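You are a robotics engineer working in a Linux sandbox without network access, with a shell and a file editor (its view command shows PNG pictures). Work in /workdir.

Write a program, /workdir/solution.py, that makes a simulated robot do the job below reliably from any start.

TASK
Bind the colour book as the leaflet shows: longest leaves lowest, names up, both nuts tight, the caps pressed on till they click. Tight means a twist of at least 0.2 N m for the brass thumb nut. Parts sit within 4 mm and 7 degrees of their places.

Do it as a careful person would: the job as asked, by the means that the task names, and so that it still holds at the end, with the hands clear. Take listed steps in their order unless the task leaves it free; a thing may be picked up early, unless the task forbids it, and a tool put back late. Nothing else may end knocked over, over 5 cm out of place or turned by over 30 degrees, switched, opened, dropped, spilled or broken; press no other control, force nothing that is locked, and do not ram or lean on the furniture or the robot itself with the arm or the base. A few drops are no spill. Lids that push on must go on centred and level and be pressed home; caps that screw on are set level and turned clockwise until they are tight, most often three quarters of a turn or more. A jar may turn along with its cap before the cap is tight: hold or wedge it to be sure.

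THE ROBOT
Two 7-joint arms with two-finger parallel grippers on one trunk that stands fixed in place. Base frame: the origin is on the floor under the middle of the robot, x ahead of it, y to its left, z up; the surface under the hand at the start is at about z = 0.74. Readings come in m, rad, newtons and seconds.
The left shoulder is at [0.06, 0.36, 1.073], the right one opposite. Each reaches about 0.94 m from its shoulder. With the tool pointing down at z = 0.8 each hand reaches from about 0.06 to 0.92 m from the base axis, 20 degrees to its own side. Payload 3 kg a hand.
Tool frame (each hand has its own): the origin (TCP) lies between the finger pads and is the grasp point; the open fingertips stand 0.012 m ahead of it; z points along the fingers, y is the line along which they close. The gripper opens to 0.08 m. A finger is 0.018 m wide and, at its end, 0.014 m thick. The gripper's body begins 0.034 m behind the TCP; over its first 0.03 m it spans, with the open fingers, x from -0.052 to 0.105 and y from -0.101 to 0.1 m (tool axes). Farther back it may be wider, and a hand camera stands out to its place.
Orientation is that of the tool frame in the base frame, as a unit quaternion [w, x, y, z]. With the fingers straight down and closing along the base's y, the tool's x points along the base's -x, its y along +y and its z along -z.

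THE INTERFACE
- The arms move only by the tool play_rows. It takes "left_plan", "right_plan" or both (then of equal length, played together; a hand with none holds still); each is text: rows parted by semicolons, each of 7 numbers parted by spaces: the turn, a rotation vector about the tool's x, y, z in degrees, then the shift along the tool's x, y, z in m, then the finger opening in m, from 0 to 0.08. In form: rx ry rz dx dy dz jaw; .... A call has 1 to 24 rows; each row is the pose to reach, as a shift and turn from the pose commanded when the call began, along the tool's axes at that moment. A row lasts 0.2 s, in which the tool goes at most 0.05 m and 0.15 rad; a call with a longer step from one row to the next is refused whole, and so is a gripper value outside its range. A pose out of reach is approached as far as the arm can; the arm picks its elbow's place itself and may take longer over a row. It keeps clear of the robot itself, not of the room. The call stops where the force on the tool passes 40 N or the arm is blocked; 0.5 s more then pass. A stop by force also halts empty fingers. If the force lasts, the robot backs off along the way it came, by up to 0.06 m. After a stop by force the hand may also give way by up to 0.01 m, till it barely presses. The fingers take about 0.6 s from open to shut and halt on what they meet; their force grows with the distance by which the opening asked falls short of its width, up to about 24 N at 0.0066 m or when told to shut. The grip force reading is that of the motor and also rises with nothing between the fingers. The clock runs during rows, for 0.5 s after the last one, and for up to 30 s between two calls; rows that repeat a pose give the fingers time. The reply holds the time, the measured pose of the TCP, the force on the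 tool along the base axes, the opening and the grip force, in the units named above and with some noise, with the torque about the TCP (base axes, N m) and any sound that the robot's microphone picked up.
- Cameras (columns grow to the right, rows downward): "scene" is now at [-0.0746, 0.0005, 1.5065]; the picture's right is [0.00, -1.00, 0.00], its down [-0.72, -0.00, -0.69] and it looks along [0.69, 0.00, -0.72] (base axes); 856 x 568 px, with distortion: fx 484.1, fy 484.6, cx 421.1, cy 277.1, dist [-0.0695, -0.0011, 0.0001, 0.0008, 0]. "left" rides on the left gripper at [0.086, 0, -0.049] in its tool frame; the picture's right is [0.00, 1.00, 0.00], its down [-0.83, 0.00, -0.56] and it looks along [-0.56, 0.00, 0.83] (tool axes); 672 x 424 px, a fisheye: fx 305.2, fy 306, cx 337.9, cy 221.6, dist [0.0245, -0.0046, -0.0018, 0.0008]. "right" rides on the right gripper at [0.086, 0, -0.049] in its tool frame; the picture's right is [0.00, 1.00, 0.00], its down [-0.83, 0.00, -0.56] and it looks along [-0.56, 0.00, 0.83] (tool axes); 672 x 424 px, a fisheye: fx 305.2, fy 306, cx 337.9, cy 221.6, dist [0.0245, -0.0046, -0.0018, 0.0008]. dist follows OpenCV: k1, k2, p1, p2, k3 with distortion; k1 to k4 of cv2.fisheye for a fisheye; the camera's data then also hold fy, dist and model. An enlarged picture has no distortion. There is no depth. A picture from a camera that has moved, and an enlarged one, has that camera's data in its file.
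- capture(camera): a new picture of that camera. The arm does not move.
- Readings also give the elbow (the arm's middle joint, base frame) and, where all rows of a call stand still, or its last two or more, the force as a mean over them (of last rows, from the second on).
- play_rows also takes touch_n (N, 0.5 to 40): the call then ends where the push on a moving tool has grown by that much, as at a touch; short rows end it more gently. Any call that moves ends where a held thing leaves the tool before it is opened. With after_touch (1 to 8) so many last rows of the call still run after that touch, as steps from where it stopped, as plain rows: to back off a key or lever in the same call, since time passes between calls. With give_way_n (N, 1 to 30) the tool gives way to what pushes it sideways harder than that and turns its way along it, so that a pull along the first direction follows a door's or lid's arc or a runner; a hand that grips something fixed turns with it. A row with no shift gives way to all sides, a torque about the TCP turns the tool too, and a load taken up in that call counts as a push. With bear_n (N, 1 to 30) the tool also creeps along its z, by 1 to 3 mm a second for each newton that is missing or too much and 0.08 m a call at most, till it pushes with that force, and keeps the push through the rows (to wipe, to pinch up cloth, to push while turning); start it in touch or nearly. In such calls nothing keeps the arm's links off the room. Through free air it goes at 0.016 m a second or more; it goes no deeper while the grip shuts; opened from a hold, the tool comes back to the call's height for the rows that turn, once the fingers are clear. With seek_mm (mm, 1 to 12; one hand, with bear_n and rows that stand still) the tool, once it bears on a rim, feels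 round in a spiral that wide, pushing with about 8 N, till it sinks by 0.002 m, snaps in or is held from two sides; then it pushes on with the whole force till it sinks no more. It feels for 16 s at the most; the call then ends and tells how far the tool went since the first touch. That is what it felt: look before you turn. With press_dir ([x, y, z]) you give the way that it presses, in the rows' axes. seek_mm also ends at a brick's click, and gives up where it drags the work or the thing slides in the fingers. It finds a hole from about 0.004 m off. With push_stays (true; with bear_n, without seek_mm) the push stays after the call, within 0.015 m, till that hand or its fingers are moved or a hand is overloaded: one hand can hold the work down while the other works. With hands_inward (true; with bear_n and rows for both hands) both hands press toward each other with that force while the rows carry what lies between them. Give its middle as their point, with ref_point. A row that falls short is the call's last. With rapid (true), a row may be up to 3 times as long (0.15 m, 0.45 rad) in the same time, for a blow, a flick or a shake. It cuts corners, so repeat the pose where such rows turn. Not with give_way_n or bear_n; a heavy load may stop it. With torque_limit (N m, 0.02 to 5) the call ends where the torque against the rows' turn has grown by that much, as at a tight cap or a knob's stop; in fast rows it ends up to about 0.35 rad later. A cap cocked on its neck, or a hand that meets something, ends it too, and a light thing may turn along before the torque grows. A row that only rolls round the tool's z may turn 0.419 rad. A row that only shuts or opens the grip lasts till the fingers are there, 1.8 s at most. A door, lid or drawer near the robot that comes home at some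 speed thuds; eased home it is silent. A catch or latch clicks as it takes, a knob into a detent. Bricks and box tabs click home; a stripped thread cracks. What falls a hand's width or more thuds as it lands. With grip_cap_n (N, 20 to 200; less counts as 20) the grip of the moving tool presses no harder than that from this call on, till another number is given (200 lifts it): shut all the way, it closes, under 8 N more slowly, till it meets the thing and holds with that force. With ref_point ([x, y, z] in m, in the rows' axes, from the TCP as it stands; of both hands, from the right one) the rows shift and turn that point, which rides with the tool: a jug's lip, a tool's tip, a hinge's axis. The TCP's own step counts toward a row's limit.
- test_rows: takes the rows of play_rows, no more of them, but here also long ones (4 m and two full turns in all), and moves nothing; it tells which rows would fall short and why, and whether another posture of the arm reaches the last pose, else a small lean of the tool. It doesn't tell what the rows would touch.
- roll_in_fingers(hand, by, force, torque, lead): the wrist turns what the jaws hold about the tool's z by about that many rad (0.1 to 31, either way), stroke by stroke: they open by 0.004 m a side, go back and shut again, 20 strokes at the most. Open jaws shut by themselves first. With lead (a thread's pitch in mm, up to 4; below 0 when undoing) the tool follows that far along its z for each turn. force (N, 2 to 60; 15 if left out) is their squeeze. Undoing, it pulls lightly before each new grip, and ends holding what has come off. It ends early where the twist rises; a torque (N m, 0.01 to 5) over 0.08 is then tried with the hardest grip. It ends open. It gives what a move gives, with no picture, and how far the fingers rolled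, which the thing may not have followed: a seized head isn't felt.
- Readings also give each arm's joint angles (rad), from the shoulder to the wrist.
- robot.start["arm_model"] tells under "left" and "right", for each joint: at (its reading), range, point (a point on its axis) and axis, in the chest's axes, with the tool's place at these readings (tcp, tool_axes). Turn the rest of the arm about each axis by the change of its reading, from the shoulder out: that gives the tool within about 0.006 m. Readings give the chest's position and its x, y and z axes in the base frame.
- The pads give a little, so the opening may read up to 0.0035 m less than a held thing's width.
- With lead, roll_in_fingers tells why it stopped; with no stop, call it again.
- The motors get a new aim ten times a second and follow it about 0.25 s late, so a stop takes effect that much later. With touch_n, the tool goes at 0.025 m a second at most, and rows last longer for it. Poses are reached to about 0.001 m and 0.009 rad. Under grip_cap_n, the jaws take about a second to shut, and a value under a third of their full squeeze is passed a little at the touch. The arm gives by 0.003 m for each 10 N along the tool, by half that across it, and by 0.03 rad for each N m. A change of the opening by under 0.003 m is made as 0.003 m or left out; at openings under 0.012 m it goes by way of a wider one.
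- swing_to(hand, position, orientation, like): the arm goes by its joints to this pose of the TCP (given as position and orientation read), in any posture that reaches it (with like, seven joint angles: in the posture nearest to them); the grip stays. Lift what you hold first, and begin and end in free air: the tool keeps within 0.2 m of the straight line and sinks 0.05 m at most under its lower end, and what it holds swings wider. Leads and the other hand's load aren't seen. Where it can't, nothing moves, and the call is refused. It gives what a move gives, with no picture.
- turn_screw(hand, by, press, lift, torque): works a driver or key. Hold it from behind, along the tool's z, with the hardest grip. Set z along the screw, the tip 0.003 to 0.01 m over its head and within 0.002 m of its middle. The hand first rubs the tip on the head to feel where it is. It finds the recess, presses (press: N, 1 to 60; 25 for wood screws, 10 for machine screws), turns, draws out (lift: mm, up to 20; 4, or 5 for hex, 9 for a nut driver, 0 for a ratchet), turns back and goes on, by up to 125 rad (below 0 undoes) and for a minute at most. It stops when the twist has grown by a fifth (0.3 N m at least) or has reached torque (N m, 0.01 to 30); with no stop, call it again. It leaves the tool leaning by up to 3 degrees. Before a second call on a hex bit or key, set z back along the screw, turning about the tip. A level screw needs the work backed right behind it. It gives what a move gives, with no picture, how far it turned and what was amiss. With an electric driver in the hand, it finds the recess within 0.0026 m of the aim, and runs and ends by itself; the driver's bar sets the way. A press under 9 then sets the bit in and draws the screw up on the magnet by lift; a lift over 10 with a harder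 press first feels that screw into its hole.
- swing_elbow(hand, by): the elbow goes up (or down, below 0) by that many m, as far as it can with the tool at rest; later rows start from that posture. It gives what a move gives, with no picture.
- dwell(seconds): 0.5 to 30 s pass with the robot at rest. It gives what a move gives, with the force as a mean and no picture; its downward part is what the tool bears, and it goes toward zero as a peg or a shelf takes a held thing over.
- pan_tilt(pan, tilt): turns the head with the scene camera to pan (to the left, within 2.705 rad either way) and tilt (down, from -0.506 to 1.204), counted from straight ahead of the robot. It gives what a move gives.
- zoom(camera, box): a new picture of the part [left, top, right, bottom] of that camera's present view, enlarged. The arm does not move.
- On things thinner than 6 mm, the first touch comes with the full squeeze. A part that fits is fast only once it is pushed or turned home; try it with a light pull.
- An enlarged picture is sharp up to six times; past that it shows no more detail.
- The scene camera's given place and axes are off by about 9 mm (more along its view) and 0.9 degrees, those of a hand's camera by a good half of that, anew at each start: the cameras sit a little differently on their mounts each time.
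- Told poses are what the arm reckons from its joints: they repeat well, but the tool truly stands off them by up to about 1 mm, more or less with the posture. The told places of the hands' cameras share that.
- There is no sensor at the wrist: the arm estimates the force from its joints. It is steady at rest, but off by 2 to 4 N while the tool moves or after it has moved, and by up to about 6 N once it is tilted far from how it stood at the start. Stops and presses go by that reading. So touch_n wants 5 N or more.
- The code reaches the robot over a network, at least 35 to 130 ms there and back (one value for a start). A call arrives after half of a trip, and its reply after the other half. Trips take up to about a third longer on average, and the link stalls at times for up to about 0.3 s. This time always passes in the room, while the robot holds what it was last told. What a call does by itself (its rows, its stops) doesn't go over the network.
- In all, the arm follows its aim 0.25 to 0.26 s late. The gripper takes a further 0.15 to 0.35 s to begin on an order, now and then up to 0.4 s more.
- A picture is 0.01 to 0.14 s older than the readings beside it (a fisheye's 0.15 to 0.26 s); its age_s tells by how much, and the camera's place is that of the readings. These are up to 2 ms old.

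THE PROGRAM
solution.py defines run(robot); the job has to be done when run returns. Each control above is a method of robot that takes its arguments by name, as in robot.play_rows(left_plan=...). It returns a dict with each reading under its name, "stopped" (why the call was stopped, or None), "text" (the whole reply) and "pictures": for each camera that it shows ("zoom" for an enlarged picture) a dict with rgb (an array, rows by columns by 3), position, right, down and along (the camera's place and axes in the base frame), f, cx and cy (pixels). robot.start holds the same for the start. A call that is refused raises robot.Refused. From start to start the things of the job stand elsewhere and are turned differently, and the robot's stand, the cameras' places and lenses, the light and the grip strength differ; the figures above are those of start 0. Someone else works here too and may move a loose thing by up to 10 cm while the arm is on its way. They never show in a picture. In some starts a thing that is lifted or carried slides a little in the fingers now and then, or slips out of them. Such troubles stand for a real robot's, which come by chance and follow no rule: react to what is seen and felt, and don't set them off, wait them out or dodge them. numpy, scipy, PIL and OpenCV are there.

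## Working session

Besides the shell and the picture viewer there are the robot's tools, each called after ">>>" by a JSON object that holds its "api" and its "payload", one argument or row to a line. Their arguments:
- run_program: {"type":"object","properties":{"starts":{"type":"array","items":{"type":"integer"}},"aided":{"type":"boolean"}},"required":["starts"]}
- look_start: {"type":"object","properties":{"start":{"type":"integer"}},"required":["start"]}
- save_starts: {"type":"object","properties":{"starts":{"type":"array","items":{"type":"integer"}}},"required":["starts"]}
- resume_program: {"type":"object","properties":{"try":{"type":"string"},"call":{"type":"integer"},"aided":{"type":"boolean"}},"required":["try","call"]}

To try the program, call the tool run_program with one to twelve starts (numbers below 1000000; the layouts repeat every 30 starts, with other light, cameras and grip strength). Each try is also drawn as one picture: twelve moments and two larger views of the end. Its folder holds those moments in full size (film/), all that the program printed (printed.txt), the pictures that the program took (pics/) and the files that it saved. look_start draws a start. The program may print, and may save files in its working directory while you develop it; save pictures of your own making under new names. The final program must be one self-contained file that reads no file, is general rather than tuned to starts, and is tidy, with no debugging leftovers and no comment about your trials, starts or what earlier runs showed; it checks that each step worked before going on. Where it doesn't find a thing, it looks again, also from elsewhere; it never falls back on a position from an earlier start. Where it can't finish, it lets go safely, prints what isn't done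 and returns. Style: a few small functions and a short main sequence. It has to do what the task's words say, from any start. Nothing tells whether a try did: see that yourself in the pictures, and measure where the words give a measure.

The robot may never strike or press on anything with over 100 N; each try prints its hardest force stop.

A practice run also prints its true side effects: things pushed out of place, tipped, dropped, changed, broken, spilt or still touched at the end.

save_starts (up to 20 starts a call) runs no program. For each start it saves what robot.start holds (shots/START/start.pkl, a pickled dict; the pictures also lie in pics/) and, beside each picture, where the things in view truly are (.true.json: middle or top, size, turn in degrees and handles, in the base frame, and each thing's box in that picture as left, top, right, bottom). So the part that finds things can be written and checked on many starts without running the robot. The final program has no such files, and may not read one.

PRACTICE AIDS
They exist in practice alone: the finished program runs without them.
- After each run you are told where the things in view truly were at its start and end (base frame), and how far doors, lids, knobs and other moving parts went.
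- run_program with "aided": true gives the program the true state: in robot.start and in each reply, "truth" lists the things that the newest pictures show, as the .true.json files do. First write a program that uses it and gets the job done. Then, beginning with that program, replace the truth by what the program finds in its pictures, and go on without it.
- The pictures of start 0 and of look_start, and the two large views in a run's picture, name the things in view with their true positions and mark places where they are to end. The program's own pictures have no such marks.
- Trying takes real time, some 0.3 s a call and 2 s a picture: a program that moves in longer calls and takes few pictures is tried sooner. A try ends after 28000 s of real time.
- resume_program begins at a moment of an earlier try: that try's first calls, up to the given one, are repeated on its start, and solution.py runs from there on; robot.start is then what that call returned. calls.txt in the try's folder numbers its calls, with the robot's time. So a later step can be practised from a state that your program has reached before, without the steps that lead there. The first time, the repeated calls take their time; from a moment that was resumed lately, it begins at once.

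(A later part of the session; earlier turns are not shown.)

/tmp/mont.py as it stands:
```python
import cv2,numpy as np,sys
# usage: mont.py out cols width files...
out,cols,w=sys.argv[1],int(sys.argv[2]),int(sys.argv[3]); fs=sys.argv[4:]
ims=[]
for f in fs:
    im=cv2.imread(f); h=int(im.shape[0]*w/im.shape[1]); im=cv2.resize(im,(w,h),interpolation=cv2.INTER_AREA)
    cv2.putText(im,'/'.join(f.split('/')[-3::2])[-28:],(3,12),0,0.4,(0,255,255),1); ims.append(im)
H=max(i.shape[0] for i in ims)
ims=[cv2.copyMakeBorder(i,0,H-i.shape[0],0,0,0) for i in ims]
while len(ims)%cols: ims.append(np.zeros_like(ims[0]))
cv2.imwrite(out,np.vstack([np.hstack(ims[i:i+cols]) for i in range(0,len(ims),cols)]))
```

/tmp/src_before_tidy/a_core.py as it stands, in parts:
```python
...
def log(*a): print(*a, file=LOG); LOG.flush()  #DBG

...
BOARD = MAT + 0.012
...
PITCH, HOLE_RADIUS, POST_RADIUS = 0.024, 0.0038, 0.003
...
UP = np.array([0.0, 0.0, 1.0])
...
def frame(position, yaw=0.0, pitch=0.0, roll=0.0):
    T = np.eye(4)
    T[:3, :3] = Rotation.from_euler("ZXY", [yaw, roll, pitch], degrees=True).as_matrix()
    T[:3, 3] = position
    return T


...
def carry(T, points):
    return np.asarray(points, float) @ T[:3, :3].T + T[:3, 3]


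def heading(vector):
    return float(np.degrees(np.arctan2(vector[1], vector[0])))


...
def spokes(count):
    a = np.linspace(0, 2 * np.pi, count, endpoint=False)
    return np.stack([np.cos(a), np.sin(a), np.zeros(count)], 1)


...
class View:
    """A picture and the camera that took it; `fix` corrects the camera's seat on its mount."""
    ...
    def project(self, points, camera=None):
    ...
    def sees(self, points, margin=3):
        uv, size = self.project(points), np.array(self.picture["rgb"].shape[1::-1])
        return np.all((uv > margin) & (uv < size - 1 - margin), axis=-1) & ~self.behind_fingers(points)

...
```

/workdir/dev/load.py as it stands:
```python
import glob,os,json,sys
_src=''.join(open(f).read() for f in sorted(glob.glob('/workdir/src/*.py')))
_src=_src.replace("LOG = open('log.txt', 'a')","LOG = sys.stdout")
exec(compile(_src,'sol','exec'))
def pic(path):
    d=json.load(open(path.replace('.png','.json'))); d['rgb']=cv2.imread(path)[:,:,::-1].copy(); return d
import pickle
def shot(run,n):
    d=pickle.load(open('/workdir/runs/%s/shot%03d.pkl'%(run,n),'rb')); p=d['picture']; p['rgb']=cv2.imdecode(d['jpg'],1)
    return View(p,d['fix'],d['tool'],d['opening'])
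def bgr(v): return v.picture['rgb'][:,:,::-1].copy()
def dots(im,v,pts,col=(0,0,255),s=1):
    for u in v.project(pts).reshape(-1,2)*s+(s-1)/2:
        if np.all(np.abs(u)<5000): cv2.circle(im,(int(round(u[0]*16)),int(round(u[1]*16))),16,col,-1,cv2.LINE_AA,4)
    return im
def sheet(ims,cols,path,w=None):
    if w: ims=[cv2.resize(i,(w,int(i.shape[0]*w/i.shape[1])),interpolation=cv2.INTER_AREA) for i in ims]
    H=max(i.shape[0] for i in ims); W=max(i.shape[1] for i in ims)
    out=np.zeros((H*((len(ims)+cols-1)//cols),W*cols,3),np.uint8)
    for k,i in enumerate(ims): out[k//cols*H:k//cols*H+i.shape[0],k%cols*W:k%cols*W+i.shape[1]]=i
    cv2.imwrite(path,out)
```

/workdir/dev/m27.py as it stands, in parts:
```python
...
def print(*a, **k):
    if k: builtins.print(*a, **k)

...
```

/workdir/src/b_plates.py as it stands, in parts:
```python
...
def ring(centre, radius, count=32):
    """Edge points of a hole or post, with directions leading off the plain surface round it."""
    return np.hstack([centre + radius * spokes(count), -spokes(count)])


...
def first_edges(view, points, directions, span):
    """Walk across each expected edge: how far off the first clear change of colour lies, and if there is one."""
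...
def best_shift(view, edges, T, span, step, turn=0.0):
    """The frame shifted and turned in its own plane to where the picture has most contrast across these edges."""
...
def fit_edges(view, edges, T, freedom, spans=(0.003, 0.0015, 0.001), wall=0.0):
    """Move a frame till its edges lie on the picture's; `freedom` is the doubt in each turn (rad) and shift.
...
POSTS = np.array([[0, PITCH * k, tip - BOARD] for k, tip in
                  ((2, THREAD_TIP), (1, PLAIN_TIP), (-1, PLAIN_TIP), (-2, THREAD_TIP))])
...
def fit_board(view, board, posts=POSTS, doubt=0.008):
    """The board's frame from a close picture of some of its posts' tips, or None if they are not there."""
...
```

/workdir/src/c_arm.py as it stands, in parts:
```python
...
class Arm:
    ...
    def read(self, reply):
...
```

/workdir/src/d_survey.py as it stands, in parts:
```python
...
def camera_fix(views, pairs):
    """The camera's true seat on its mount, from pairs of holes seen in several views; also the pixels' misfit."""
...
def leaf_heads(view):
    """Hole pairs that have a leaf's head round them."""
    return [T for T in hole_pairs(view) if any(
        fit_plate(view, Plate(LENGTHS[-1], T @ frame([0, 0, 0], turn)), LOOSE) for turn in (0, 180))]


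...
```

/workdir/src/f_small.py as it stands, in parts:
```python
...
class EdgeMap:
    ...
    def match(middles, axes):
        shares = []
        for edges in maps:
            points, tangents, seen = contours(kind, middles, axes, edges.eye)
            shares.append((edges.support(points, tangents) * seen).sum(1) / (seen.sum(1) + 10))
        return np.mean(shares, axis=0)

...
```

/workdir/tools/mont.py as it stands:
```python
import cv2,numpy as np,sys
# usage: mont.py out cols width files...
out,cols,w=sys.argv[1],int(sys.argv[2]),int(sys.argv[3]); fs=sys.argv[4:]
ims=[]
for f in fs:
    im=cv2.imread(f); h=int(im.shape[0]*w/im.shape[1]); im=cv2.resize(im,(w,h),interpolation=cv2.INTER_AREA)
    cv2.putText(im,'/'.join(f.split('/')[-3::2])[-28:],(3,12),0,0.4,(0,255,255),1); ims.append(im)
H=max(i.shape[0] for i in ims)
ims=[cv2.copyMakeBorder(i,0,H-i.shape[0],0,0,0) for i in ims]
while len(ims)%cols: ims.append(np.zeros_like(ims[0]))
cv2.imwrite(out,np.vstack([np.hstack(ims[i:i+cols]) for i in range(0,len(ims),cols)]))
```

View /tmp/a.png

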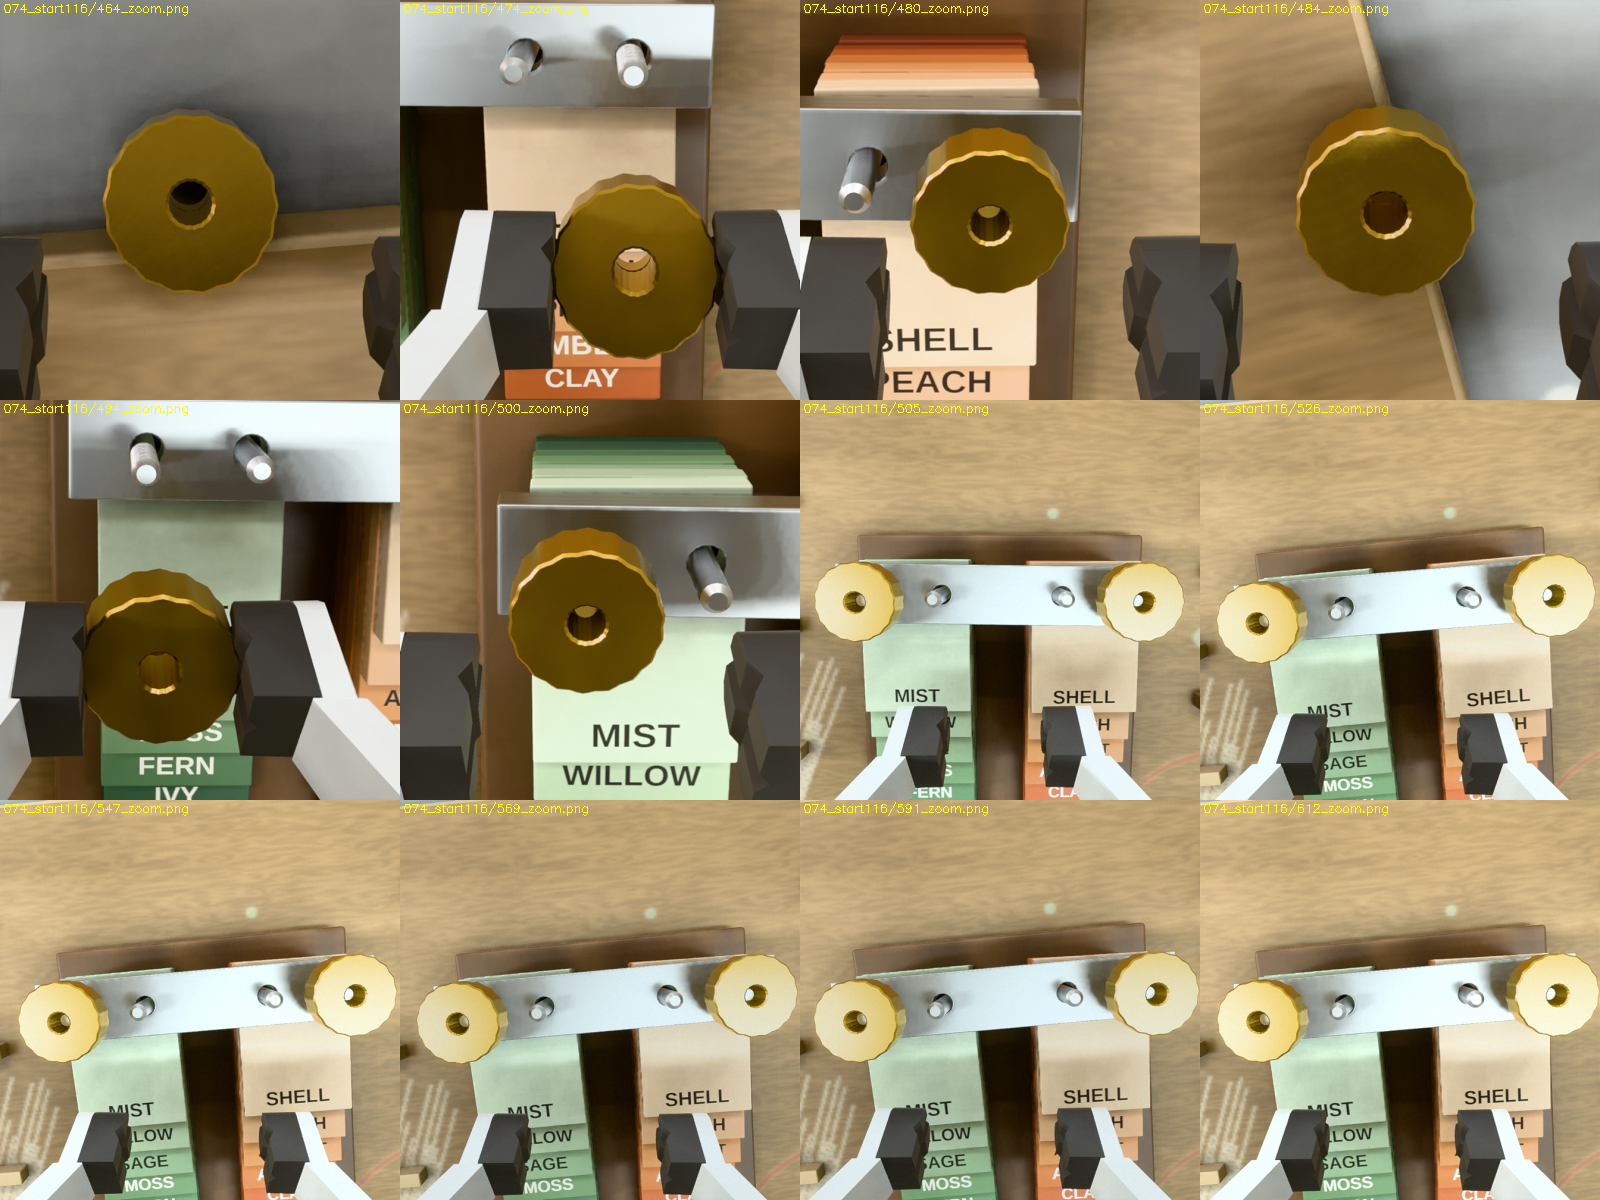

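```bash
cd /workdir && ls runs/074_start116/pics/*.png | head -40 | xargs -n1 basename | tr '\n' ' '; cat runs/074_start116/pics/505_zoom.json; echo; cat > dev/t40.py <<'P'
exec(open('/workdir/dev/load.py').read())
import io
LOG=io.StringIO()
def mount_of(run,side):
    p=pic(f'/workdir/runs/{run}/pics/000_{side}.png'); return p
def calib(run,side):
    fs=sorted(glob.glob(f'/workdir/runs/{run}/pics/*_{side}.png'),key=lambda f:int(os.path.basename(f).split('_')[0]))[1:9]
    vs=[View(pic(f)) for f in fs]
    o=1 if side=='left' else -1
    pairs=sorted(leaf_heads(vs[0]),key=lambda T:abs(T[1,3]-.22*o))[:8]
    return camera_fix(vs[1:],pairs)
if __name__=='__main__':
    for run in sys.argv[1:]:
        r={s:calib(run,s) for s in ('left','right')}
        print(run,r); pickle.dump({s:v[0] for s,v in r.items()},open(f'/workdir/dev/fix_{run}.pkl','wb'))
P
python3 dev/t40.py 074_start116 074_start81 074_start79
```

```text
000_left.png 000_right.png 000_scene.png 008_left.png 010_left.png 013_left.png 015_left.png 017_left.png 020_left.png 022_left.png 025_left.png 029_left.png 032_zoom.png 036_left.png 039_left.png 044_right.png 047_right.png 049_right.png 051_right.png 054_right.png 056_right.png 059_right.png 061_right.png 065_right.png 068_right.png 074_zoom.png 085_zoom.png 089_zoom.png 094_zoom.png 100_zoom.png 110_zoom.png 114_zoom.png 118_zoom.png 122_zoom.png 132_zoom.png 135_zoom.png 140_zoom.png 147_zoom.png 157_zoom.png 160_zoom.png {"position": [0.7916, 0.0221, 0.9223], "right": [0.0021, -1.0, 0.002], "down": [-0.995, -0.002, 0.0999], "along": [-0.0999, -0.0023, -0.995], "f": 526.5, "cx": 338.1, "cy": 329.8, "age_s": 0.22}
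074_start116 {'left': (array([-0.0018,  0.0012, -0.0012,  0.0023, -0.0024, -0.0033]), np.float64(0.08682300107891194)), 'right': (array([ 0.0043, -0.001 , -0.0034, -0.0061, -0.0028, -0.002 ]), np.float64(0.20401329834520254))}
074_start81 {'left': (array([ 0.0067, -0.0027,  0.0037, -0.001 ,  0.0058, -0.0075]), np.float64(0.21574637159179133)), 'right': (array([ 0.0121,  0.0105,  0.0087, -0.0001, -0.0009, -0.0009]), np.float64(0.22661524004134037))}
074_start79 {'left': (array([-0.0076, -0.0021,  0.0111,  0.0011,  0.0007, -0.0008]), np.float64(0.20164381163860412)), 'right': (array([ 0.0065, -0.0028, -0.0045,  0.0004, -0.0022,  0.0011]), np.float64(0.16382160214229202))}
```

```bash
cd /workdir && cat > dev/t41.py <<'P'
exec(open('/workdir/dev/load.py').read())
run='074_start116'; fix=pickle.load(open(f'dev/fix_{run}.pkl','rb'))['left']
board=frame([.783,.020,BOARD],0)
ims=[]
for n in (505,526,547,569):
    v=View(pic(f'runs/{run}/pics/{n}_zoom.png'),fix)
    b=fit_board(v,board,POSTS[1:3])
    print(n,None if b is None else (b[:3,3].round(4),round(heading(b[:,0]),2)))
    im=cv2.resize(bgr(v),None,fx=2,fy=2,interpolation=cv2.INTER_CUBIC)
    if b is not None:
        board=b
        for post in POSTS[1:3]:
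            for drop,r in ((.0013,POST_RADIUS),(0,POST_RADIUS-.00115)):
                dots(im,v,carry(b,post-drop*UP+r*spokes(24)),s=2)
    u=v.project(carry(board,POSTS[1:3])).mean(0)*2
    ims.append(im[int(u[1])-110:int(u[1])+110,int(u[0])-380:int(u[0])+380])
sheet([cv2.resize(i,None,fx=1.8,fy=1.8) for i in ims[:3]],1,'/tmp/a.png')
P
python3 dev/t41.py; sed -n '/^def fit_board/,/^# ---/p' src/b_plates.py
```

```text
contrast 0.9
fit_board [0.7819 0.02   0.7602] 0.16 96 0.97
505 (array([0.7819, 0.02  , 0.7602]), 0.16)
contrast 0.91
fit_board [0.7817 0.0202 0.7602] 0.12 96 0.97
526 (array([0.7817, 0.0202, 0.7602]), 0.12)
contrast 0.91
fit_board [0.7817 0.0201 0.7604] 0.12 96 0.98
547 (array([0.7817, 0.0201, 0.7604]), 0.12)
contrast 0.93
fit_board [0.7817 0.0203 0.7605] 0.11 96 1.0
569 (array([0.7817, 0.0203, 0.7605]), 0.11)
def fit_board(view, board, posts=POSTS, doubt=0.008):
    """The board's frame from a close picture of some of its posts' tips, or None if they are not there."""
    about = frame(posts.mean(0))
    edges = np.vstack([ring(post - drop * UP, radius, 24) for post in posts - about[:3, 3]
                       for drop, radius in ((0.0013, POST_RADIUS), (0, POST_RADIUS - 0.00115))])
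    edges = edges[view.sees(carry(board @ about, edges[:, :3]), 12)]
    if len(edges) < 40 * min(len(posts), 2):
        return None
    several = len(posts) > 1
    T = best_shift(view, edges, board @ about, doubt, 0.0003, 600 * doubt * several)
    freedom = [1e-6, 1e-6, 0.02, 0.002, 0.002, 0.001] if several else [1e-6, 1e-6, 1e-6, 0.002, 0.002, 1e-6]
    T, good = fit_edges(view, edges, T, freedom, (0.0007, 0.0005, 0.0005))
    log('fit_board', (T @ np.linalg.inv(about))[:3, 3], round(heading(T[:, 0]), 2), len(edges), good.mean().round(2))  #DBG
    return T @ np.linalg.inv(about) if good.mean() > 0.86 - 0.06 * len(posts) else None
```

View /tmp/a.png

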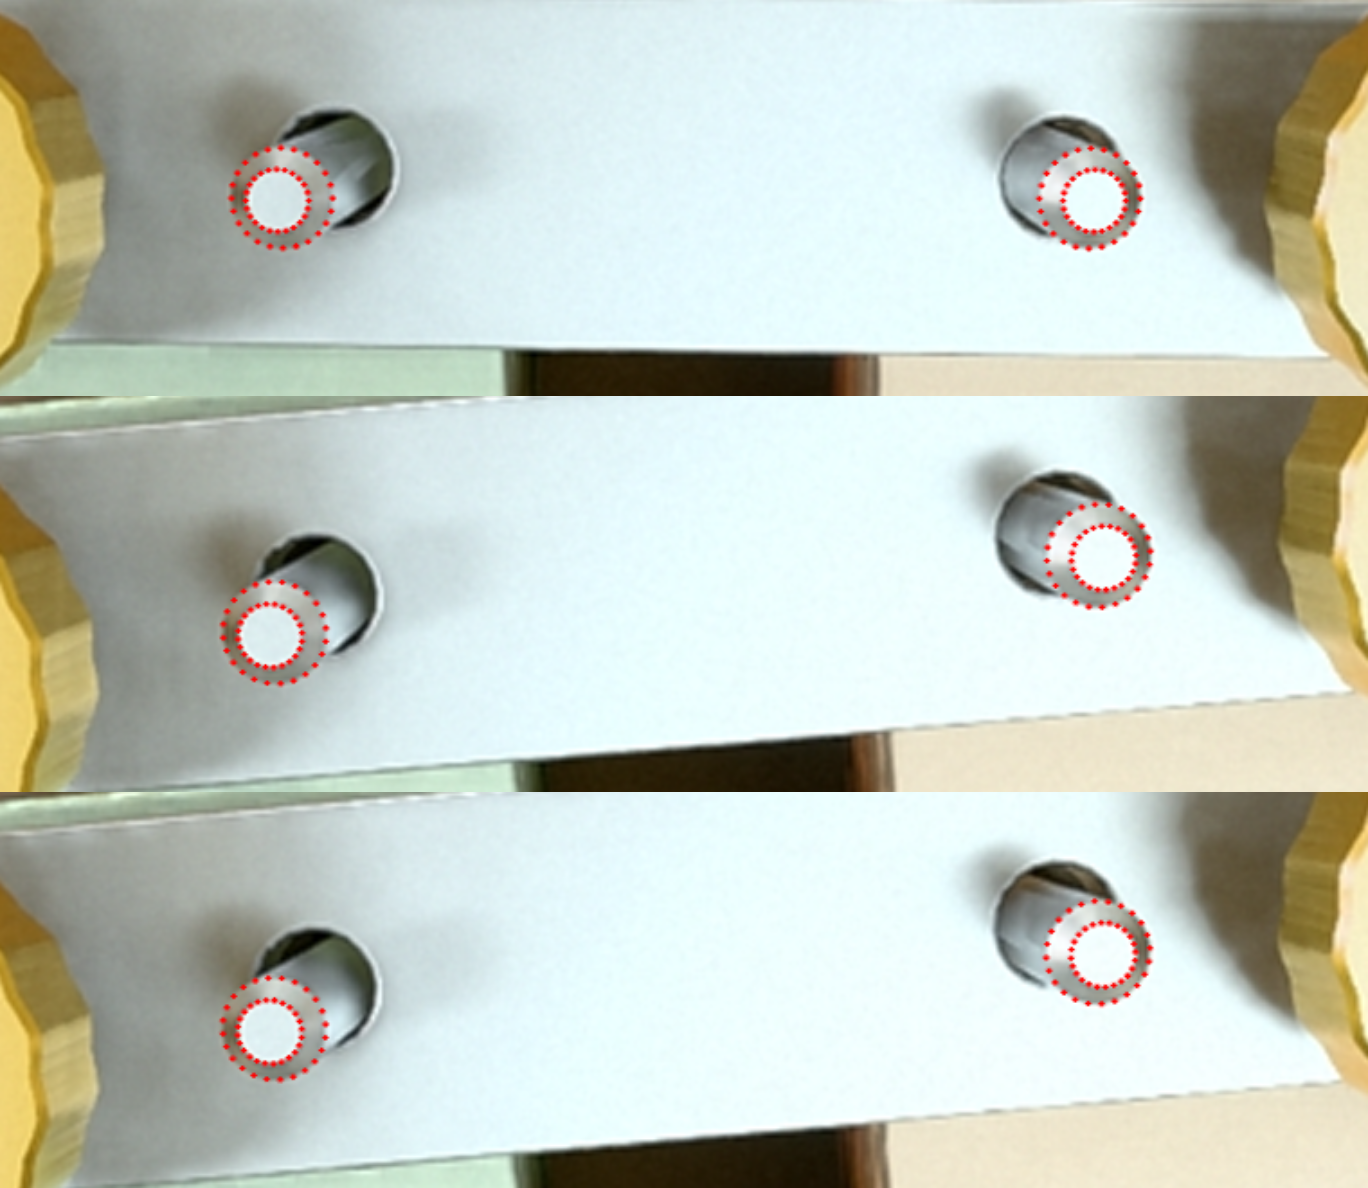

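```bash
cd /workdir && sed -n '/^def best_shift/,/^def softened/p' src/b_plates.py | grep -n DBG; cat > dev/t42.py <<'P'
exec(open('/workdir/dev/load.py').read())
run='074_start116'; fix=pickle.load(open(f'dev/fix_{run}.pkl','rb'))['left']
ims=[]
for n in (505,526,547,569,591,612):
    v=View(pic(f'runs/{run}/pics/{n}_zoom.png'),fix)
    # guess that the program had: camera looks at tips' mean
    c=v.T[:3,3]+.105*v.T[:3,2]; yaw=heading(v.told[:3,0])+90
    print(n,'aim',c.round(4),round(yaw,2))
    g=frame([c[0],c[1],c[2]-POSTS.mean(0)[2]],yaw)
    b=fit_board(v,g,POSTS[1:3])
    im=cv2.resize(bgr(v),None,fx=2,fy=2,interpolation=cv2.INTER_CUBIC)
    if b is not None:
        for post in POSTS[1:3]:
            for drop,r in ((.0013,POST_RADIUS),(0,POST_RADIUS-.00115)):
                dots(im,v,carry(b,post-drop*UP+r*spokes(24)),s=2)
    u=v.project(carry(g,POSTS[1:3])).mean(0)*2
    ims.append(im[int(u[1])-110:int(u[1])+110,int(u[0])-380:int(u[0])+380])
sheet([cv2.resize(i,None,fx=1.8,fy=1.8) for i in ims[:3]],1,'/tmp/a.png')
P
python3 dev/t42.py; for n in 494 505 526 547; do cat runs/074_start116/pics/${n}_zoom.json; echo; done
```

```text
13:    log('contrast', round(best[0], 2))  #DBG
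505 aim [0.7837 0.0194 0.8209] 0.12
contrast 0.7
fit_board [0.7844 0.0209 0.7646] -4.62 96 0.82
526 aim [0.7833 0.0217 0.8182] -5.33
contrast 0.74
fit_board [0.7843 0.0208 0.7632] -5.12 96 0.82
547 aim [0.7836 0.0216 0.8186] -5.28
contrast 0.73
fit_board [0.7843 0.0207 0.7632] -5.24 96 0.83
569 aim [0.7832 0.0221 0.8178] -5.34
contrast 0.74
fit_board [0.7842 0.0207 0.7625] -5.3 96 0.82
591 aim [0.7844 0.0224 0.817 ] -5.29
contrast 0.87
fit_board [0.7817 0.0204 0.7607] 0.06 96 0.99
612 aim [0.7846 0.0228 0.8176] -5.18
contrast 0.71
fit_board [0.7819 0.0202 0.7605] 0.08 96 0.94
{"position": [0.8147, 0.0657, 0.9315], "right": [-0.0006, -1.0, 0.0031], "down": [-0.987, 0.0011, 0.1608], "along": [-0.1608, -0.003, -0.987], "f": 971.0, "cx": 203.1, "cy": -20.5, "age_s": 0.21}
{"position": [0.7916, 0.0221, 0.9223], "right": [0.0021, -1.0, 0.002], "down": [-0.995, -0.002, 0.0999], "along": [-0.0999, -0.0023, -0.995], "f": 526.5, "cx": 338.1, "cy": 329.8, "age_s": 0.22}
{"position": [0.7924, 0.0232, 0.9195], "right": [-0.0929, -0.9957, -0.0014], "down": [-0.9896, 0.0922, 0.1102], "along": [-0.1096, 0.0117, -0.9939], "f": 526.3, "cx": 335.6, "cy": 342.4, "age_s": 0.243}
{"position": [0.7925, 0.0231, 0.9199], "right": [-0.092, -0.9957, -0.001], "down": [-0.9899, 0.0914, 0.1076], "along": [-0.107, 0.0109, -0.9942], "f": 527.0, "cx": 338.2, "cy": 340.0, "age_s": 0.242}
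```

```bash
cd /workdir && cat > dev/t43.py <<'P'
exec(open('/workdir/dev/load.py').read())
run='074_start116'; fx=pickle.load(open(f'dev/fix_{run}.pkl','rb'))
b=frame([.783,.020,BOARD],0)
for n,posts in ((474,POSTS[2:]),(494,POSTS[:2])):
    v=View(pic(f'runs/{run}/pics/{n}_zoom.png'),fx['right']); b=fit_board(v,b,posts)
v=View(pic(f'runs/{run}/pics/505_zoom.png'),fx['left']); fit_board(v,b,POSTS[1:3])
b[2,3]=BOARD; fit_board(v,b,POSTS[1:3])
P
python3 dev/t43.py; grep -a -n -B3 -A1 fit_board runs/073_start21/log.txt | sed -n '1,12p;120,150p' | cut -c1-170; grep -n -A14 "def look" src/c_arm.py | grep DBG; python3 - <<'P'
import re,glob,numpy as np
Z=[];S=[]
for f in glob.glob('/workdir/runs/07[03]*/log.txt')+glob.glob('/workdir/runs/064*/log.txt'):
    for a,h,n,s in re.findall(r'fit_board \[(.*?)\] (\S+) (\d+) (\S+)',open(f,errors='replace').read()):
        Z.append(float(a.split()[2]));S.append((int(n),float(s)))
Z=np.array(Z);S=np.array(S)
print(len(Z),np.percentile(Z,[0,1,5,50,95,99,100]))
for lo,hi in((0,97),(97,200)):
    m=(S[:,0]>lo)&(S[:,0]<=hi);print(m.sum(),np.percentile(S[m,1],[0,1,2,5,10,25,50]))
P
```

```text
contrast 0.7
fit_board [0.7815 0.0187 0.7626] 0.2 96 0.89
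contrast 0.87
fit_board [0.7822 0.0184 0.7632] 0.04 96 0.97
contrast 0.7
fit_board [0.7844 0.0206 0.763 ] -5.18 96 0.77
contrast 0.9
fit_board [0.7819 0.02   0.7602] 0.16 96 0.97
27-    l 4 err [ 0.1 -0.   0.1] 0.0 0.0 at [0.7888 0.0167 0.8338] 0 28 0.0 f [-1.   0.5 -1.1] w 0.0799 0.1 j [ 0.3  1.   0.2  1.3 -0.7  0.5 -2.2] 46.5   
28-  shot 10
29-contrast 0.81
30:fit_board [0.8318 0.0201 0.7609] -0.01 192 0.95
31-    l 6 err [ 0.  -0.1 -0.4] 0.0 0.0 at [0.7888 0.0166 0.923 ] 0 28 0.0 f [-0.6  0.7 -1. ] w 0.0799 0.0 j [ 0.3  0.8  0.3  1.4 -0.7  0.6 -2.2] 49.7   
--
95-  shot 24
96-   in hand [ 0.0266  0.6455  0.2274 -0.0392  0.3069 -0.2198] [1. 1. 1. 1. 1.]
97-contrast 0.93
98:fit_board [0.8317 0.0198 0.7611] 0.1 96 0.98
99-    l 4 err [0.5 0.4 0. ] 0.1 0.0 at [0.7849 0.056  0.8331] 0 26 0.1 f [-1.3  1.3 -2.1] w 0.0451 26.6 j [ 0.4  0.9  0.1  1.5 -0.5  0.4 -2.3] 129.1   
--
--
716-  shot 127
717-fit_part nut [ 0.806  -0.0303  0.8394] tilt 0 to 180 score 0.51
718-contrast 0.82
719:fit_board [0.8313 0.0188 0.7616] 0.18 96 0.94
720-   in hand [-0.1517 -0.8905  0.    ]
--
745-  shot 130
746-fit_part nut [0.8048 0.0658 0.8391] tilt 0 to -104 score 0.48
747-contrast 0.92
748:fit_board [0.8315 0.0186 0.7615] 0.03 96 1.0
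749-   in hand [-0.4964 -1.094  -0.    ]
--
763-    l 4 err [ 0.9  0.5 -1.1] -0.2 -0.2 at [0.791  0.0171 0.8336] 0 28 0.3 f [-0.8 -0.1 -1.3] w 0.0308 0.1 j [ 0.6  1.  -0.2  1.4 -0.2  0.4 -2.4] 972.0   
764-  shot 132
765-contrast 0.92
766:fit_board [0.832  0.0201 0.7609] 0.05 96 0.97
767-    l 6 err [ 0.3  0.4 -0.4] 0.0 0.0 at [0.7913 0.0175 0.9296] 0 28 0.3 f [-0.8  0.7 -1.6] w 0.0308 0.1 j [ 0.6  0.8 -0.1  1.4 -0.3  0.5 -2.5] 974.4   
--
1274-    l 4 err [ 0.2  0.4 -1. ] -0.0 0.2 at [0.7908 0.0184 0.8331] 0 28 0.1 f [ 0.1  0.6 -1.4] w 0.0354 0.0 j [ 0.4  1.   0.   1.4 -0.6  0.4 -2.2] 1388.7   
1275-  shot 133
1276-contrast 0.89
1277:fit_board [0.8318 0.0217 0.761 ] 0.66 96 0.94
1278-    l 4 err [ 0.1  0.  -1.1] 0.0 0.0 at [0.7909 0.0184 0.8539] 0 28 0.1 f [ 0.5  0.8 -1.6] w 0.0354 0.0 j [ 0.4  0.9  0.1  1.4 -0.6  0.5 -2.3] 1390.6   
--
1287-    r 4 err [-0.5 -0.2  0.1] -0.2 -0.1 at [0.7874 0.0176 0.8367] 0 28 0.3 f [-1.1  0.7  0.9] w 0.03 0.1 j [ 0.4  1.   0.1  1.3 -0.7  0.5 -2.2] 1402.9   
1288-  shot 135
1289-contrast 0.93
1290:fit_board [0.8313 0.0204 0.7613] 0.72 96 0.98
1291-    r 6 err [0.2 0.2 0.7] 0.0 0.0 at [0.7876 0.0178 0.9307] 0 28 0.3 f [-0.3 -2.  -3. ] w 0.03 0.1 j [ 0.4  0.8  0.2  1.3 -0.6  0.6 -2.3] 1405.3   
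--
266-        SHOTS[0] += 1; log('  shot', SHOTS[0]); pickle.dump(dict(picture={k: v for k, v in picture.items() if k != 'rgb'}, jpg=cv2.imencode('.png', picture['rgb'])[1], fix=self.fix, tool=self.T, opening=self.width), open('shot%03d.pkl' % SHOTS[0], 'wb'))  #DBG
967 [0.7591   0.759566 0.7601   0.7612   0.7623   0.7629   0.7642  ]
923 [0.7    0.7822 0.81   0.85   0.91   0.97   0.99  ]
44 [0.56   0.6847 0.8094 0.89   0.893  0.92   0.93  ]
```

```bash
cd /workdir; python3 - <<'P'
import glob,json,os,numpy as np
for run in ('074_start81',):
    fs=sorted(glob.glob(f'/workdir/runs/{run}/pics/*.json'),key=lambda f:int(os.path.basename(f).split('_')[0]))
    for f in fs[22:]:
        d=json.load(open(f)); p=d['position']
        print(os.path.basename(f)[:-5].replace('_zoom','z'),'%.3f,%.3f,%.2f'%tuple(p),'%.0f'%(np.degrees(np.arctan2(d['right'][1],d['right'][0]))+90),end=' | ')
P
```

```text
062_right 0.740,-0.191,0.95 -80 | 066_right 0.753,-0.130,1.01 -0 | 069_right 0.754,-0.270,1.01 0 | 075z 0.904,0.299,0.87 0 | 086z 0.813,0.057,0.92 0 | 090z 0.840,0.057,0.90 0 | 095z 0.840,0.057,0.92 0 | 101z 0.906,-0.188,0.88 0 | 111z 0.813,-0.018,0.92 -0 | 115z 0.841,-0.018,0.91 -0 | 119z 0.841,-0.018,0.92 0 | 123z 0.792,-0.113,0.88 -0 | 133z 0.813,0.053,0.92 -1 | 136z 0.839,0.055,0.91 0 | 141z 0.838,0.055,0.92 0 | 147z 0.792,0.225,0.87 0 | 157z 0.813,-0.017,0.92 -0 | 160z 0.841,-0.015,0.91 0 | 165z 0.841,-0.015,0.92 0 | 170z 0.905,-0.262,0.88 -1 | 180z 0.813,0.054,0.92 0 | 184z 0.839,0.054,0.91 0 | 188z 0.839,0.054,0.92 0 | 195z 0.905,0.373,0.87 1 | 205z 0.814,-0.017,0.92 -0 | 208z 0.840,-0.016,0.91 0 | 213z 0.840,-0.016,0.92 0 | 216z 0.864,0.151,0.88 -0 | 226z 0.773,0.056,0.93 0 | 229z 0.798,0.055,0.91 0 | 233z 0.799,0.055,0.93 0 | 236z 0.765,0.151,0.87 -0 | 246z 0.817,-0.016,0.92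 0 | 249z 0.844,-0.016,0.90 0 | 254z 0.843,-0.015,0.92 0 | 257z 0.757,0.373,0.87 0 | 267z 0.824,0.056,0.92 -0 | 270z 0.852,0.056,0.90 0 | 274z 0.852,0.056,0.92 0 | 281z 0.757,-0.261,0.88 -0 | 290z 0.825,-0.017,0.92 0 | 293z 0.852,-0.017,0.91 0 | 298z 0.852,-0.018,0.92 -0 | 301z 0.867,-0.113,0.89 -0 | 313z 0.846,0.018,0.91 -0 | 314z 0.846,0.018,0.91 -0 | 318_right 0.739,-0.110,0.99 -0 | 321_right 0.840,-0.113,0.94 0 | 336_right 0.913,-0.111,0.99 0 | 338_right 0.902,-0.112,0.94 0 | 341z 0.862,-0.113,0.89 0 | 355z 0.846,0.019,0.91 0 | 359z 0.832,0.019,0.93 -0 | 363_left 0.777,-0.000,1.01 -0 | 365_left 0.778,0.119,1.01 0 | 367_left 0.778,-0.120,1.01 0 | 369_left 0.698,0.050,1.01 0 | 371_left 0.697,-0.050,1.01 -0 | 374z 0.867,0.051,0.92 -4 | 375z 0.867,0.051,0.92 -4 | 379_left 0.727,0.052,0.98 0 | 381_left 0.741,0.060,0.98 0 | 386_right 0.731,-0.060,0.98 -0 | 388_right 0.764,-0.015,0.95 -0 | 403_right 0.914,-0.113,0.99 -0 | 405_right 0.901,-0.113,0.94 -0 | 408z 0.888,-0.114,0.88 -1 | 418z 0.813,0.091,0.92 -2 | 421z 0.837,0.089,0.91 -3 | 425z 0.836,0.089,0.92 -3 | 430z 0.922,0.225,0.87 0 | 440z 0.840,0.016,0.92 -3 | 443z 0.867,0.017,0.91 -2 | 447z 0.866,0.018,0.92 -2 | 450z 0.742,0.298,0.87 -0 | 459z 0.851,0.090,0.92 -2 | 462z 0.880,0.089,0.90 -2 | 466z 0.880,0.089,0.92 -2 | 472z 0.742,-0.187,0.88 -1 | 481z 0.848,0.018,0.92 -2 | 484z 0.876,0.016,0.91 -2 | 488z 0.877,0.016,0.92 -2 | 495z 0.637,-0.008,0.89 270 | 504z 0.806,0.025,0.93 267 | 507z 0.834,0.029,0.92 267 | 511z 0.834,0.030,0.93 267 | 516_right 0.693,-0.194,0.98 -0 | 518_right 0.892,-0.194,0.98 0 | 520_right 0.892,-0.374,0.98 0 | 522_right 0.692,-0.375,0.98 0 | 526z 0.855,-0.431,0.91 -5 | 529z 0.771,-0.541,0.87 235 | 531z 0.790,-0.312,0.87 115 | 535z 0.745,-0.415,0.91 -4 | 538z 0.662,-0.524,0.87 235 | 540z 0.679,-0.295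,0.87 115 | 545z 0.704,-0.363,0.91 -0 | 548z 0.629,-0.479,0.87 240 | 550z 0.629,-0.249,0.87 120 | 554z 0.642,-0.443,0.91 -8 | 557z 0.552,-0.547,0.87 232 | 559z 0.582,-0.319,0.87 112 | 565z 0.899,-0.449,0.87 -18 | 575z 0.871,0.005,0.93 -3 | 581z 0.901,0.000,0.93 -3 | 585z 0.773,-0.441,0.87 -33 | 598z 0.723,-0.109,0.92 21 | 602z 0.695,-0.243,0.88 261 | 604z 0.612,-0.029,0.88 141 | 612z 0.766,-0.085,0.88 27 | 619z 0.874,0.100,0.93 -2 | 625z 0.905,0.100,0.93 -2 | 628z 0.857,0.053,0.91 -2 | 898z 0.857,0.053,0.91 -2 | 901z 0.906,0.101,0.93 -2 | 907z 0.851,0.053,0.92 -2 | 1178z 0.849,0.051,0.92 -2 | 1180z 0.899,-0.003,0.93 -3 | 1184z 0.628,-0.497,0.87 266 | 1193z 0.870,0.042,0.93 17 | 1199z 0.887,0.014,0.93 -3 | 1205z 0.856,0.049,0.91 -3 | 1224z 0.662,-0.393,0.89 222 | 1237z 0.723,-0.108,0.92 21 | 1240z 0.696,-0.243,0.88 261 | 1242z 0.612,-0.029,0.88 141 | 1249z 0.774,-0.113,0.88 -3 | 1258z 0.856,0.049,0.91 -3 | 1262z 0.906,0.072,0.93 -3 | 1266_right 0.692,-0.199,0.98 -0 | 1268_right 0.892,-0.198,0.98 0 | 1270_right 0.892,-0.378,0.98 0 | 1272_right 0.693,-0.378,0.98 0 | 1275z 0.726,-0.110,0.91 20 | 1278z 0.696,-0.245,0.87 261 | 1280z 0.614,-0.030,0.87 141 | 1288z 0.755,-0.153,0.88 -48 | 1295z 0.876,0.074,0.93 -3 | 1301z 0.907,0.072,0.93 -3 | 1304z 0.857,0.050,0.91 -3 | 
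```

```bash
cd /workdir && P=runs/074_start81/pics; python3 tools/mont.py /tmp/a.png 4 400 $P/301_zoom.png $P/313_zoom.png $P/314_zoom.png $P/318_right.png $P/341_zoom.png $P/355_zoom.png $P/359_zoom.png $P/363_left.png $P/374_zoom.png $P/379_left.png $P/388_right.png $P/1304_zoom.png; ls $P | grep -E '^3[4-6].*png' | tr '\n' ' '; awk '$1>=318 && $1<=340' runs/074_start81/calls.txt | tr '\n' ';'
```

```text
341_zoom.png 355_zoom.png 359_zoom.png 363_left.png 365_left.png 367_left.png 369_left.png 318 535.3 s capture;319 537.3 s play_rows;320 537.3 s capture;321 539.8 s play_rows;322 539.9 s capture;323 542.2 s play_rows;324 542.2 s capture;325 544.1 s play_rows;326 544.2 s capture;327 546.5 s play_rows;328 547.8 s play_rows;329 547.9 s zoom;330 577.9 s zoom;331 579.5 s play_rows;332 581.5 s play_rows;333 581.5 s capture;334 598.4 s play_rows;335 598.4 s capture;336 614.1 s play_rows;337 617.3 s play_rows;338 620.4 s play_rows;339 620.5 s capture;340 632.7 s play_rows;
```

View /tmp/a.png

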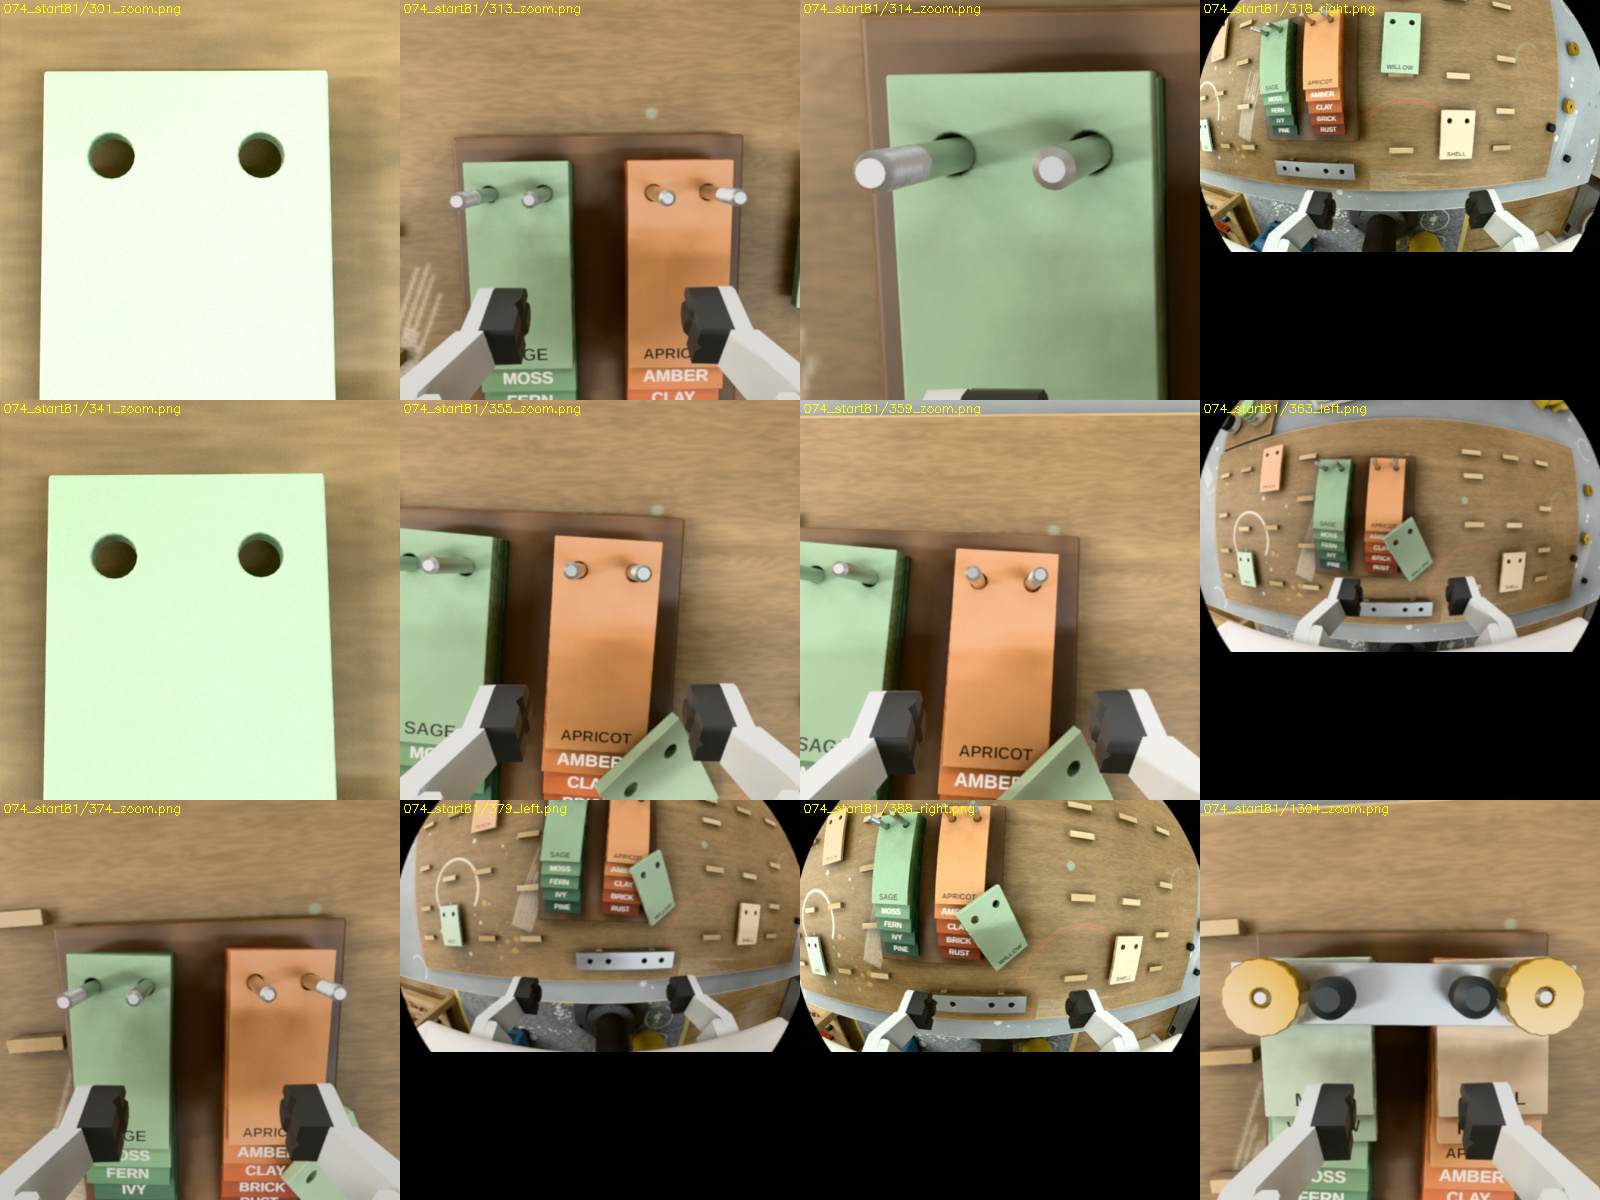

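```bash
cd /workdir && awk '$1>=340 && $1<=368' runs/074_start81/calls.txt | tr '\n' ';'; echo; python3 - <<'P'
import glob,os
fs=sorted(glob.glob('/workdir/runs/074_start81/pics/*.png'),key=lambda f:int(os.path.basename(f).split('_')[0]))[3:]
cs=[l.split() for l in open('/workdir/runs/074_start81/calls.txt') if 'zoom' in l or 'capture' in l]
print(len(fs),len(cs))
for f,c in zip(fs,cs):
    if 300<int(os.path.basename(f).split('_')[0])<365: print(os.path.basename(f),c)
P
nproc; cat > dev/t44.py <<'P'
exec(open('/workdir/dev/load.py').read())
import io,re,time
from multiprocessing import Pool
LOG=io.StringIO()
def new_fit(view, board, posts=POSTS, doubt=0.008):
    about = frame(posts.mean(0))
    edges = np.vstack([ring(post - drop * UP, radius, 24) for post in posts - about[:3, 3]
                       for drop, radius in ((0.0013, POST_RADIUS), (0, POST_RADIUS - 0.00115))])
    edges = edges[view.sees(carry(board @ about, edges[:, :3]), 12)]
    if len(edges) < 80:
        return None,0
    best = (0.86 - 0.06 * len(posts), None)
    for height in BOARD + np.array([0.0005, 0.002, -0.001]):
        T = frame([*board[:2, 3], height], heading(board[:, 0])) @ about
        T = best_shift(view, edges, T, doubt, 0.0003, 600 * doubt)
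        T, good = fit_edges(view, edges, T, [1e-6, 1e-6, 0.02, 0.002, 0.002, 0.001], (0.0007, 0.0005, 0.0005))
        best = max(best, (good.mean(), T @ np.linalg.inv(about)), key=lambda fit: fit[0])
        if best[0] > 0.93:
            break
    return best[1],best[0]
cases=[]
for f in sorted(glob.glob('/workdir/runs/07[03]*/log.txt')):
    run=f.split('/')[-2]; n=None
    for l in open(f,errors='replace'):
        m=re.match(r'  shot (\d+)',l)
        if m: n=int(m[1])
        m=re.match(r'fit_board \[(.*?)\] (\S+) (\d+) (\S+)',l)
        if m: cases.append((run,n,np.array(m[1].split(),float),float(m[2]),int(m[3]),float(m[4])))
def one(a):
    k,(run,n,p,h,cnt,s)=a
    v=shot(run,n); B=frame(p,h)
    zoomed=v.picture['f']
    cam=carry(np.linalg.inv(B),v.T[:3,3])
    opts=[POSTS] if cnt>100 else [POSTS[:2],POSTS[2:],POSTS[1:3],POSTS[::3]]
    def sc(posts):
        e=np.vstack([ring(post - d*UP, r, 24) for post in posts for d,r in ((0.0013, POST_RADIUS), (0, POST_RADIUS - 0.00115))])
        o,f=first_edges(v,carry(B,e[:,:3]),e[:,3:]@B[:3,:3].T,.0005); return (f&(np.abs(o)<.0003)).mean()
    if cnt<=100:
        opts=[opts[0] if cam[1]>.015 else opts[1]] if abs(cam[1])>.015 else opts[2:]
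    posts=max(opts,key=sc)
    r=np.random.default_rng(k)
    g=frame(p+[*r.normal(0,.0015,2),0],h+r.normal(0,.5)); g[2,3]=np.clip(.7612+r.normal(0,.0012),.759,.7645)
    t=time.process_time(); o=fit_board(v,g,posts); t1=time.process_time(); b,s2=new_fit(v,g,posts); t2=time.process_time()
    def err(b): return (9,9,9) if b is None else (np.abs(carry(b,posts)-carry(B,posts))[:,:2].max()*1e3,(b[2,3]-p[2])*1e3,heading(b[:,0])-h)
    return run,n,len(posts),round(abs(posts[0,1]-posts[1,1])*1e3),s,round(s2,2),np.round(err(o),2),np.round(err(b),2),round(t1-t,1),round(t2-t1,1)
if __name__=='__main__':
    with Pool(4) as P: R=P.map(one,list(enumerate(cases)),8)
    pickle.dump(R,open('/workdir/dev/t44.pkl','wb')); print(len(R))
P
(OMP_NUM_THREADS=1 OPENBLAS_NUM_THREADS=1 nohup python3 dev/t44.py > /tmp/t44.out 2>&1 &)
```

```text
340 632.7 s play_rows;341 632.8 s capture;342 650.2 s play_rows;343 651.5 s play_rows;344 652.9 s play_rows;345 654.3 s play_rows;346 656.0 s play_rows;347 657.5 s play_rows;348 659.9 s play_rows;349 661.4 s play_rows;350 663.0 s play_rows;351 664.2 s play_rows;352 665.7 s play_rows;353 667.2 s play_rows;354 668.6 s play_rows;355 668.6 s capture;356 676.0 s play_rows;357 676.1 s capture;358 680.9 s play_rows;359 682.4 s play_rows;360 682.5 s zoom;361 683.9 s play_rows;362 685.3 s play_rows;363 687.2 s play_rows;364 688.5 s play_rows;365 690.6 s play_rows;366 692.8 s play_rows;367 694.5 s play_rows;368 695.9 s play_rows;
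159 159
301_zoom.png ['261', '393.7', 's', 'zoom']
313_zoom.png ['272', '412.3', 's', 'zoom']
314_zoom.png ['273', '413.8', 's', 'zoom']
318_right.png ['277', '422.0', 's', 'capture']
321_right.png ['279', '436.6', 's', 'capture']
336_right.png ['293', '460.4', 's', 'capture']
338_right.png ['295', '465.8', 's', 'capture']
341_zoom.png ['298', '473.6', 's', 'zoom']
355_zoom.png ['311', '496.5', 's', 'zoom']
359_zoom.png ['315', '502.1', 's', 'zoom']
363_left.png ['318', '535.3', 's', 'capture']
2
```

```bash
cd /workdir && awk '$1>=296 && $1<=312' runs/074_start81/calls.txt | tr '\n' ';'; cat > solution.py <<'P'
def run(robot):
    print(robot.start["text"][:900])
    robot.capture(camera="right")
    robot.zoom(camera="scene", box=[300, 150, 560, 330])
P
```

```text
296 472.0 s play_rows;297 473.6 s play_rows;298 473.6 s zoom;299 475.0 s play_rows;300 476.5 s play_rows;301 478.3 s play_rows;302 479.8 s play_rows;303 481.7 s play_rows;304 483.2 s play_rows;305 484.6 s play_rows;306 486.3 s play_rows;307 489.9 s play_rows;308 491.4 s swing_to;309 495.1 s play_rows;310 496.4 s play_rows;311 496.5 s zoom;312 499.2 s play_rows;
```

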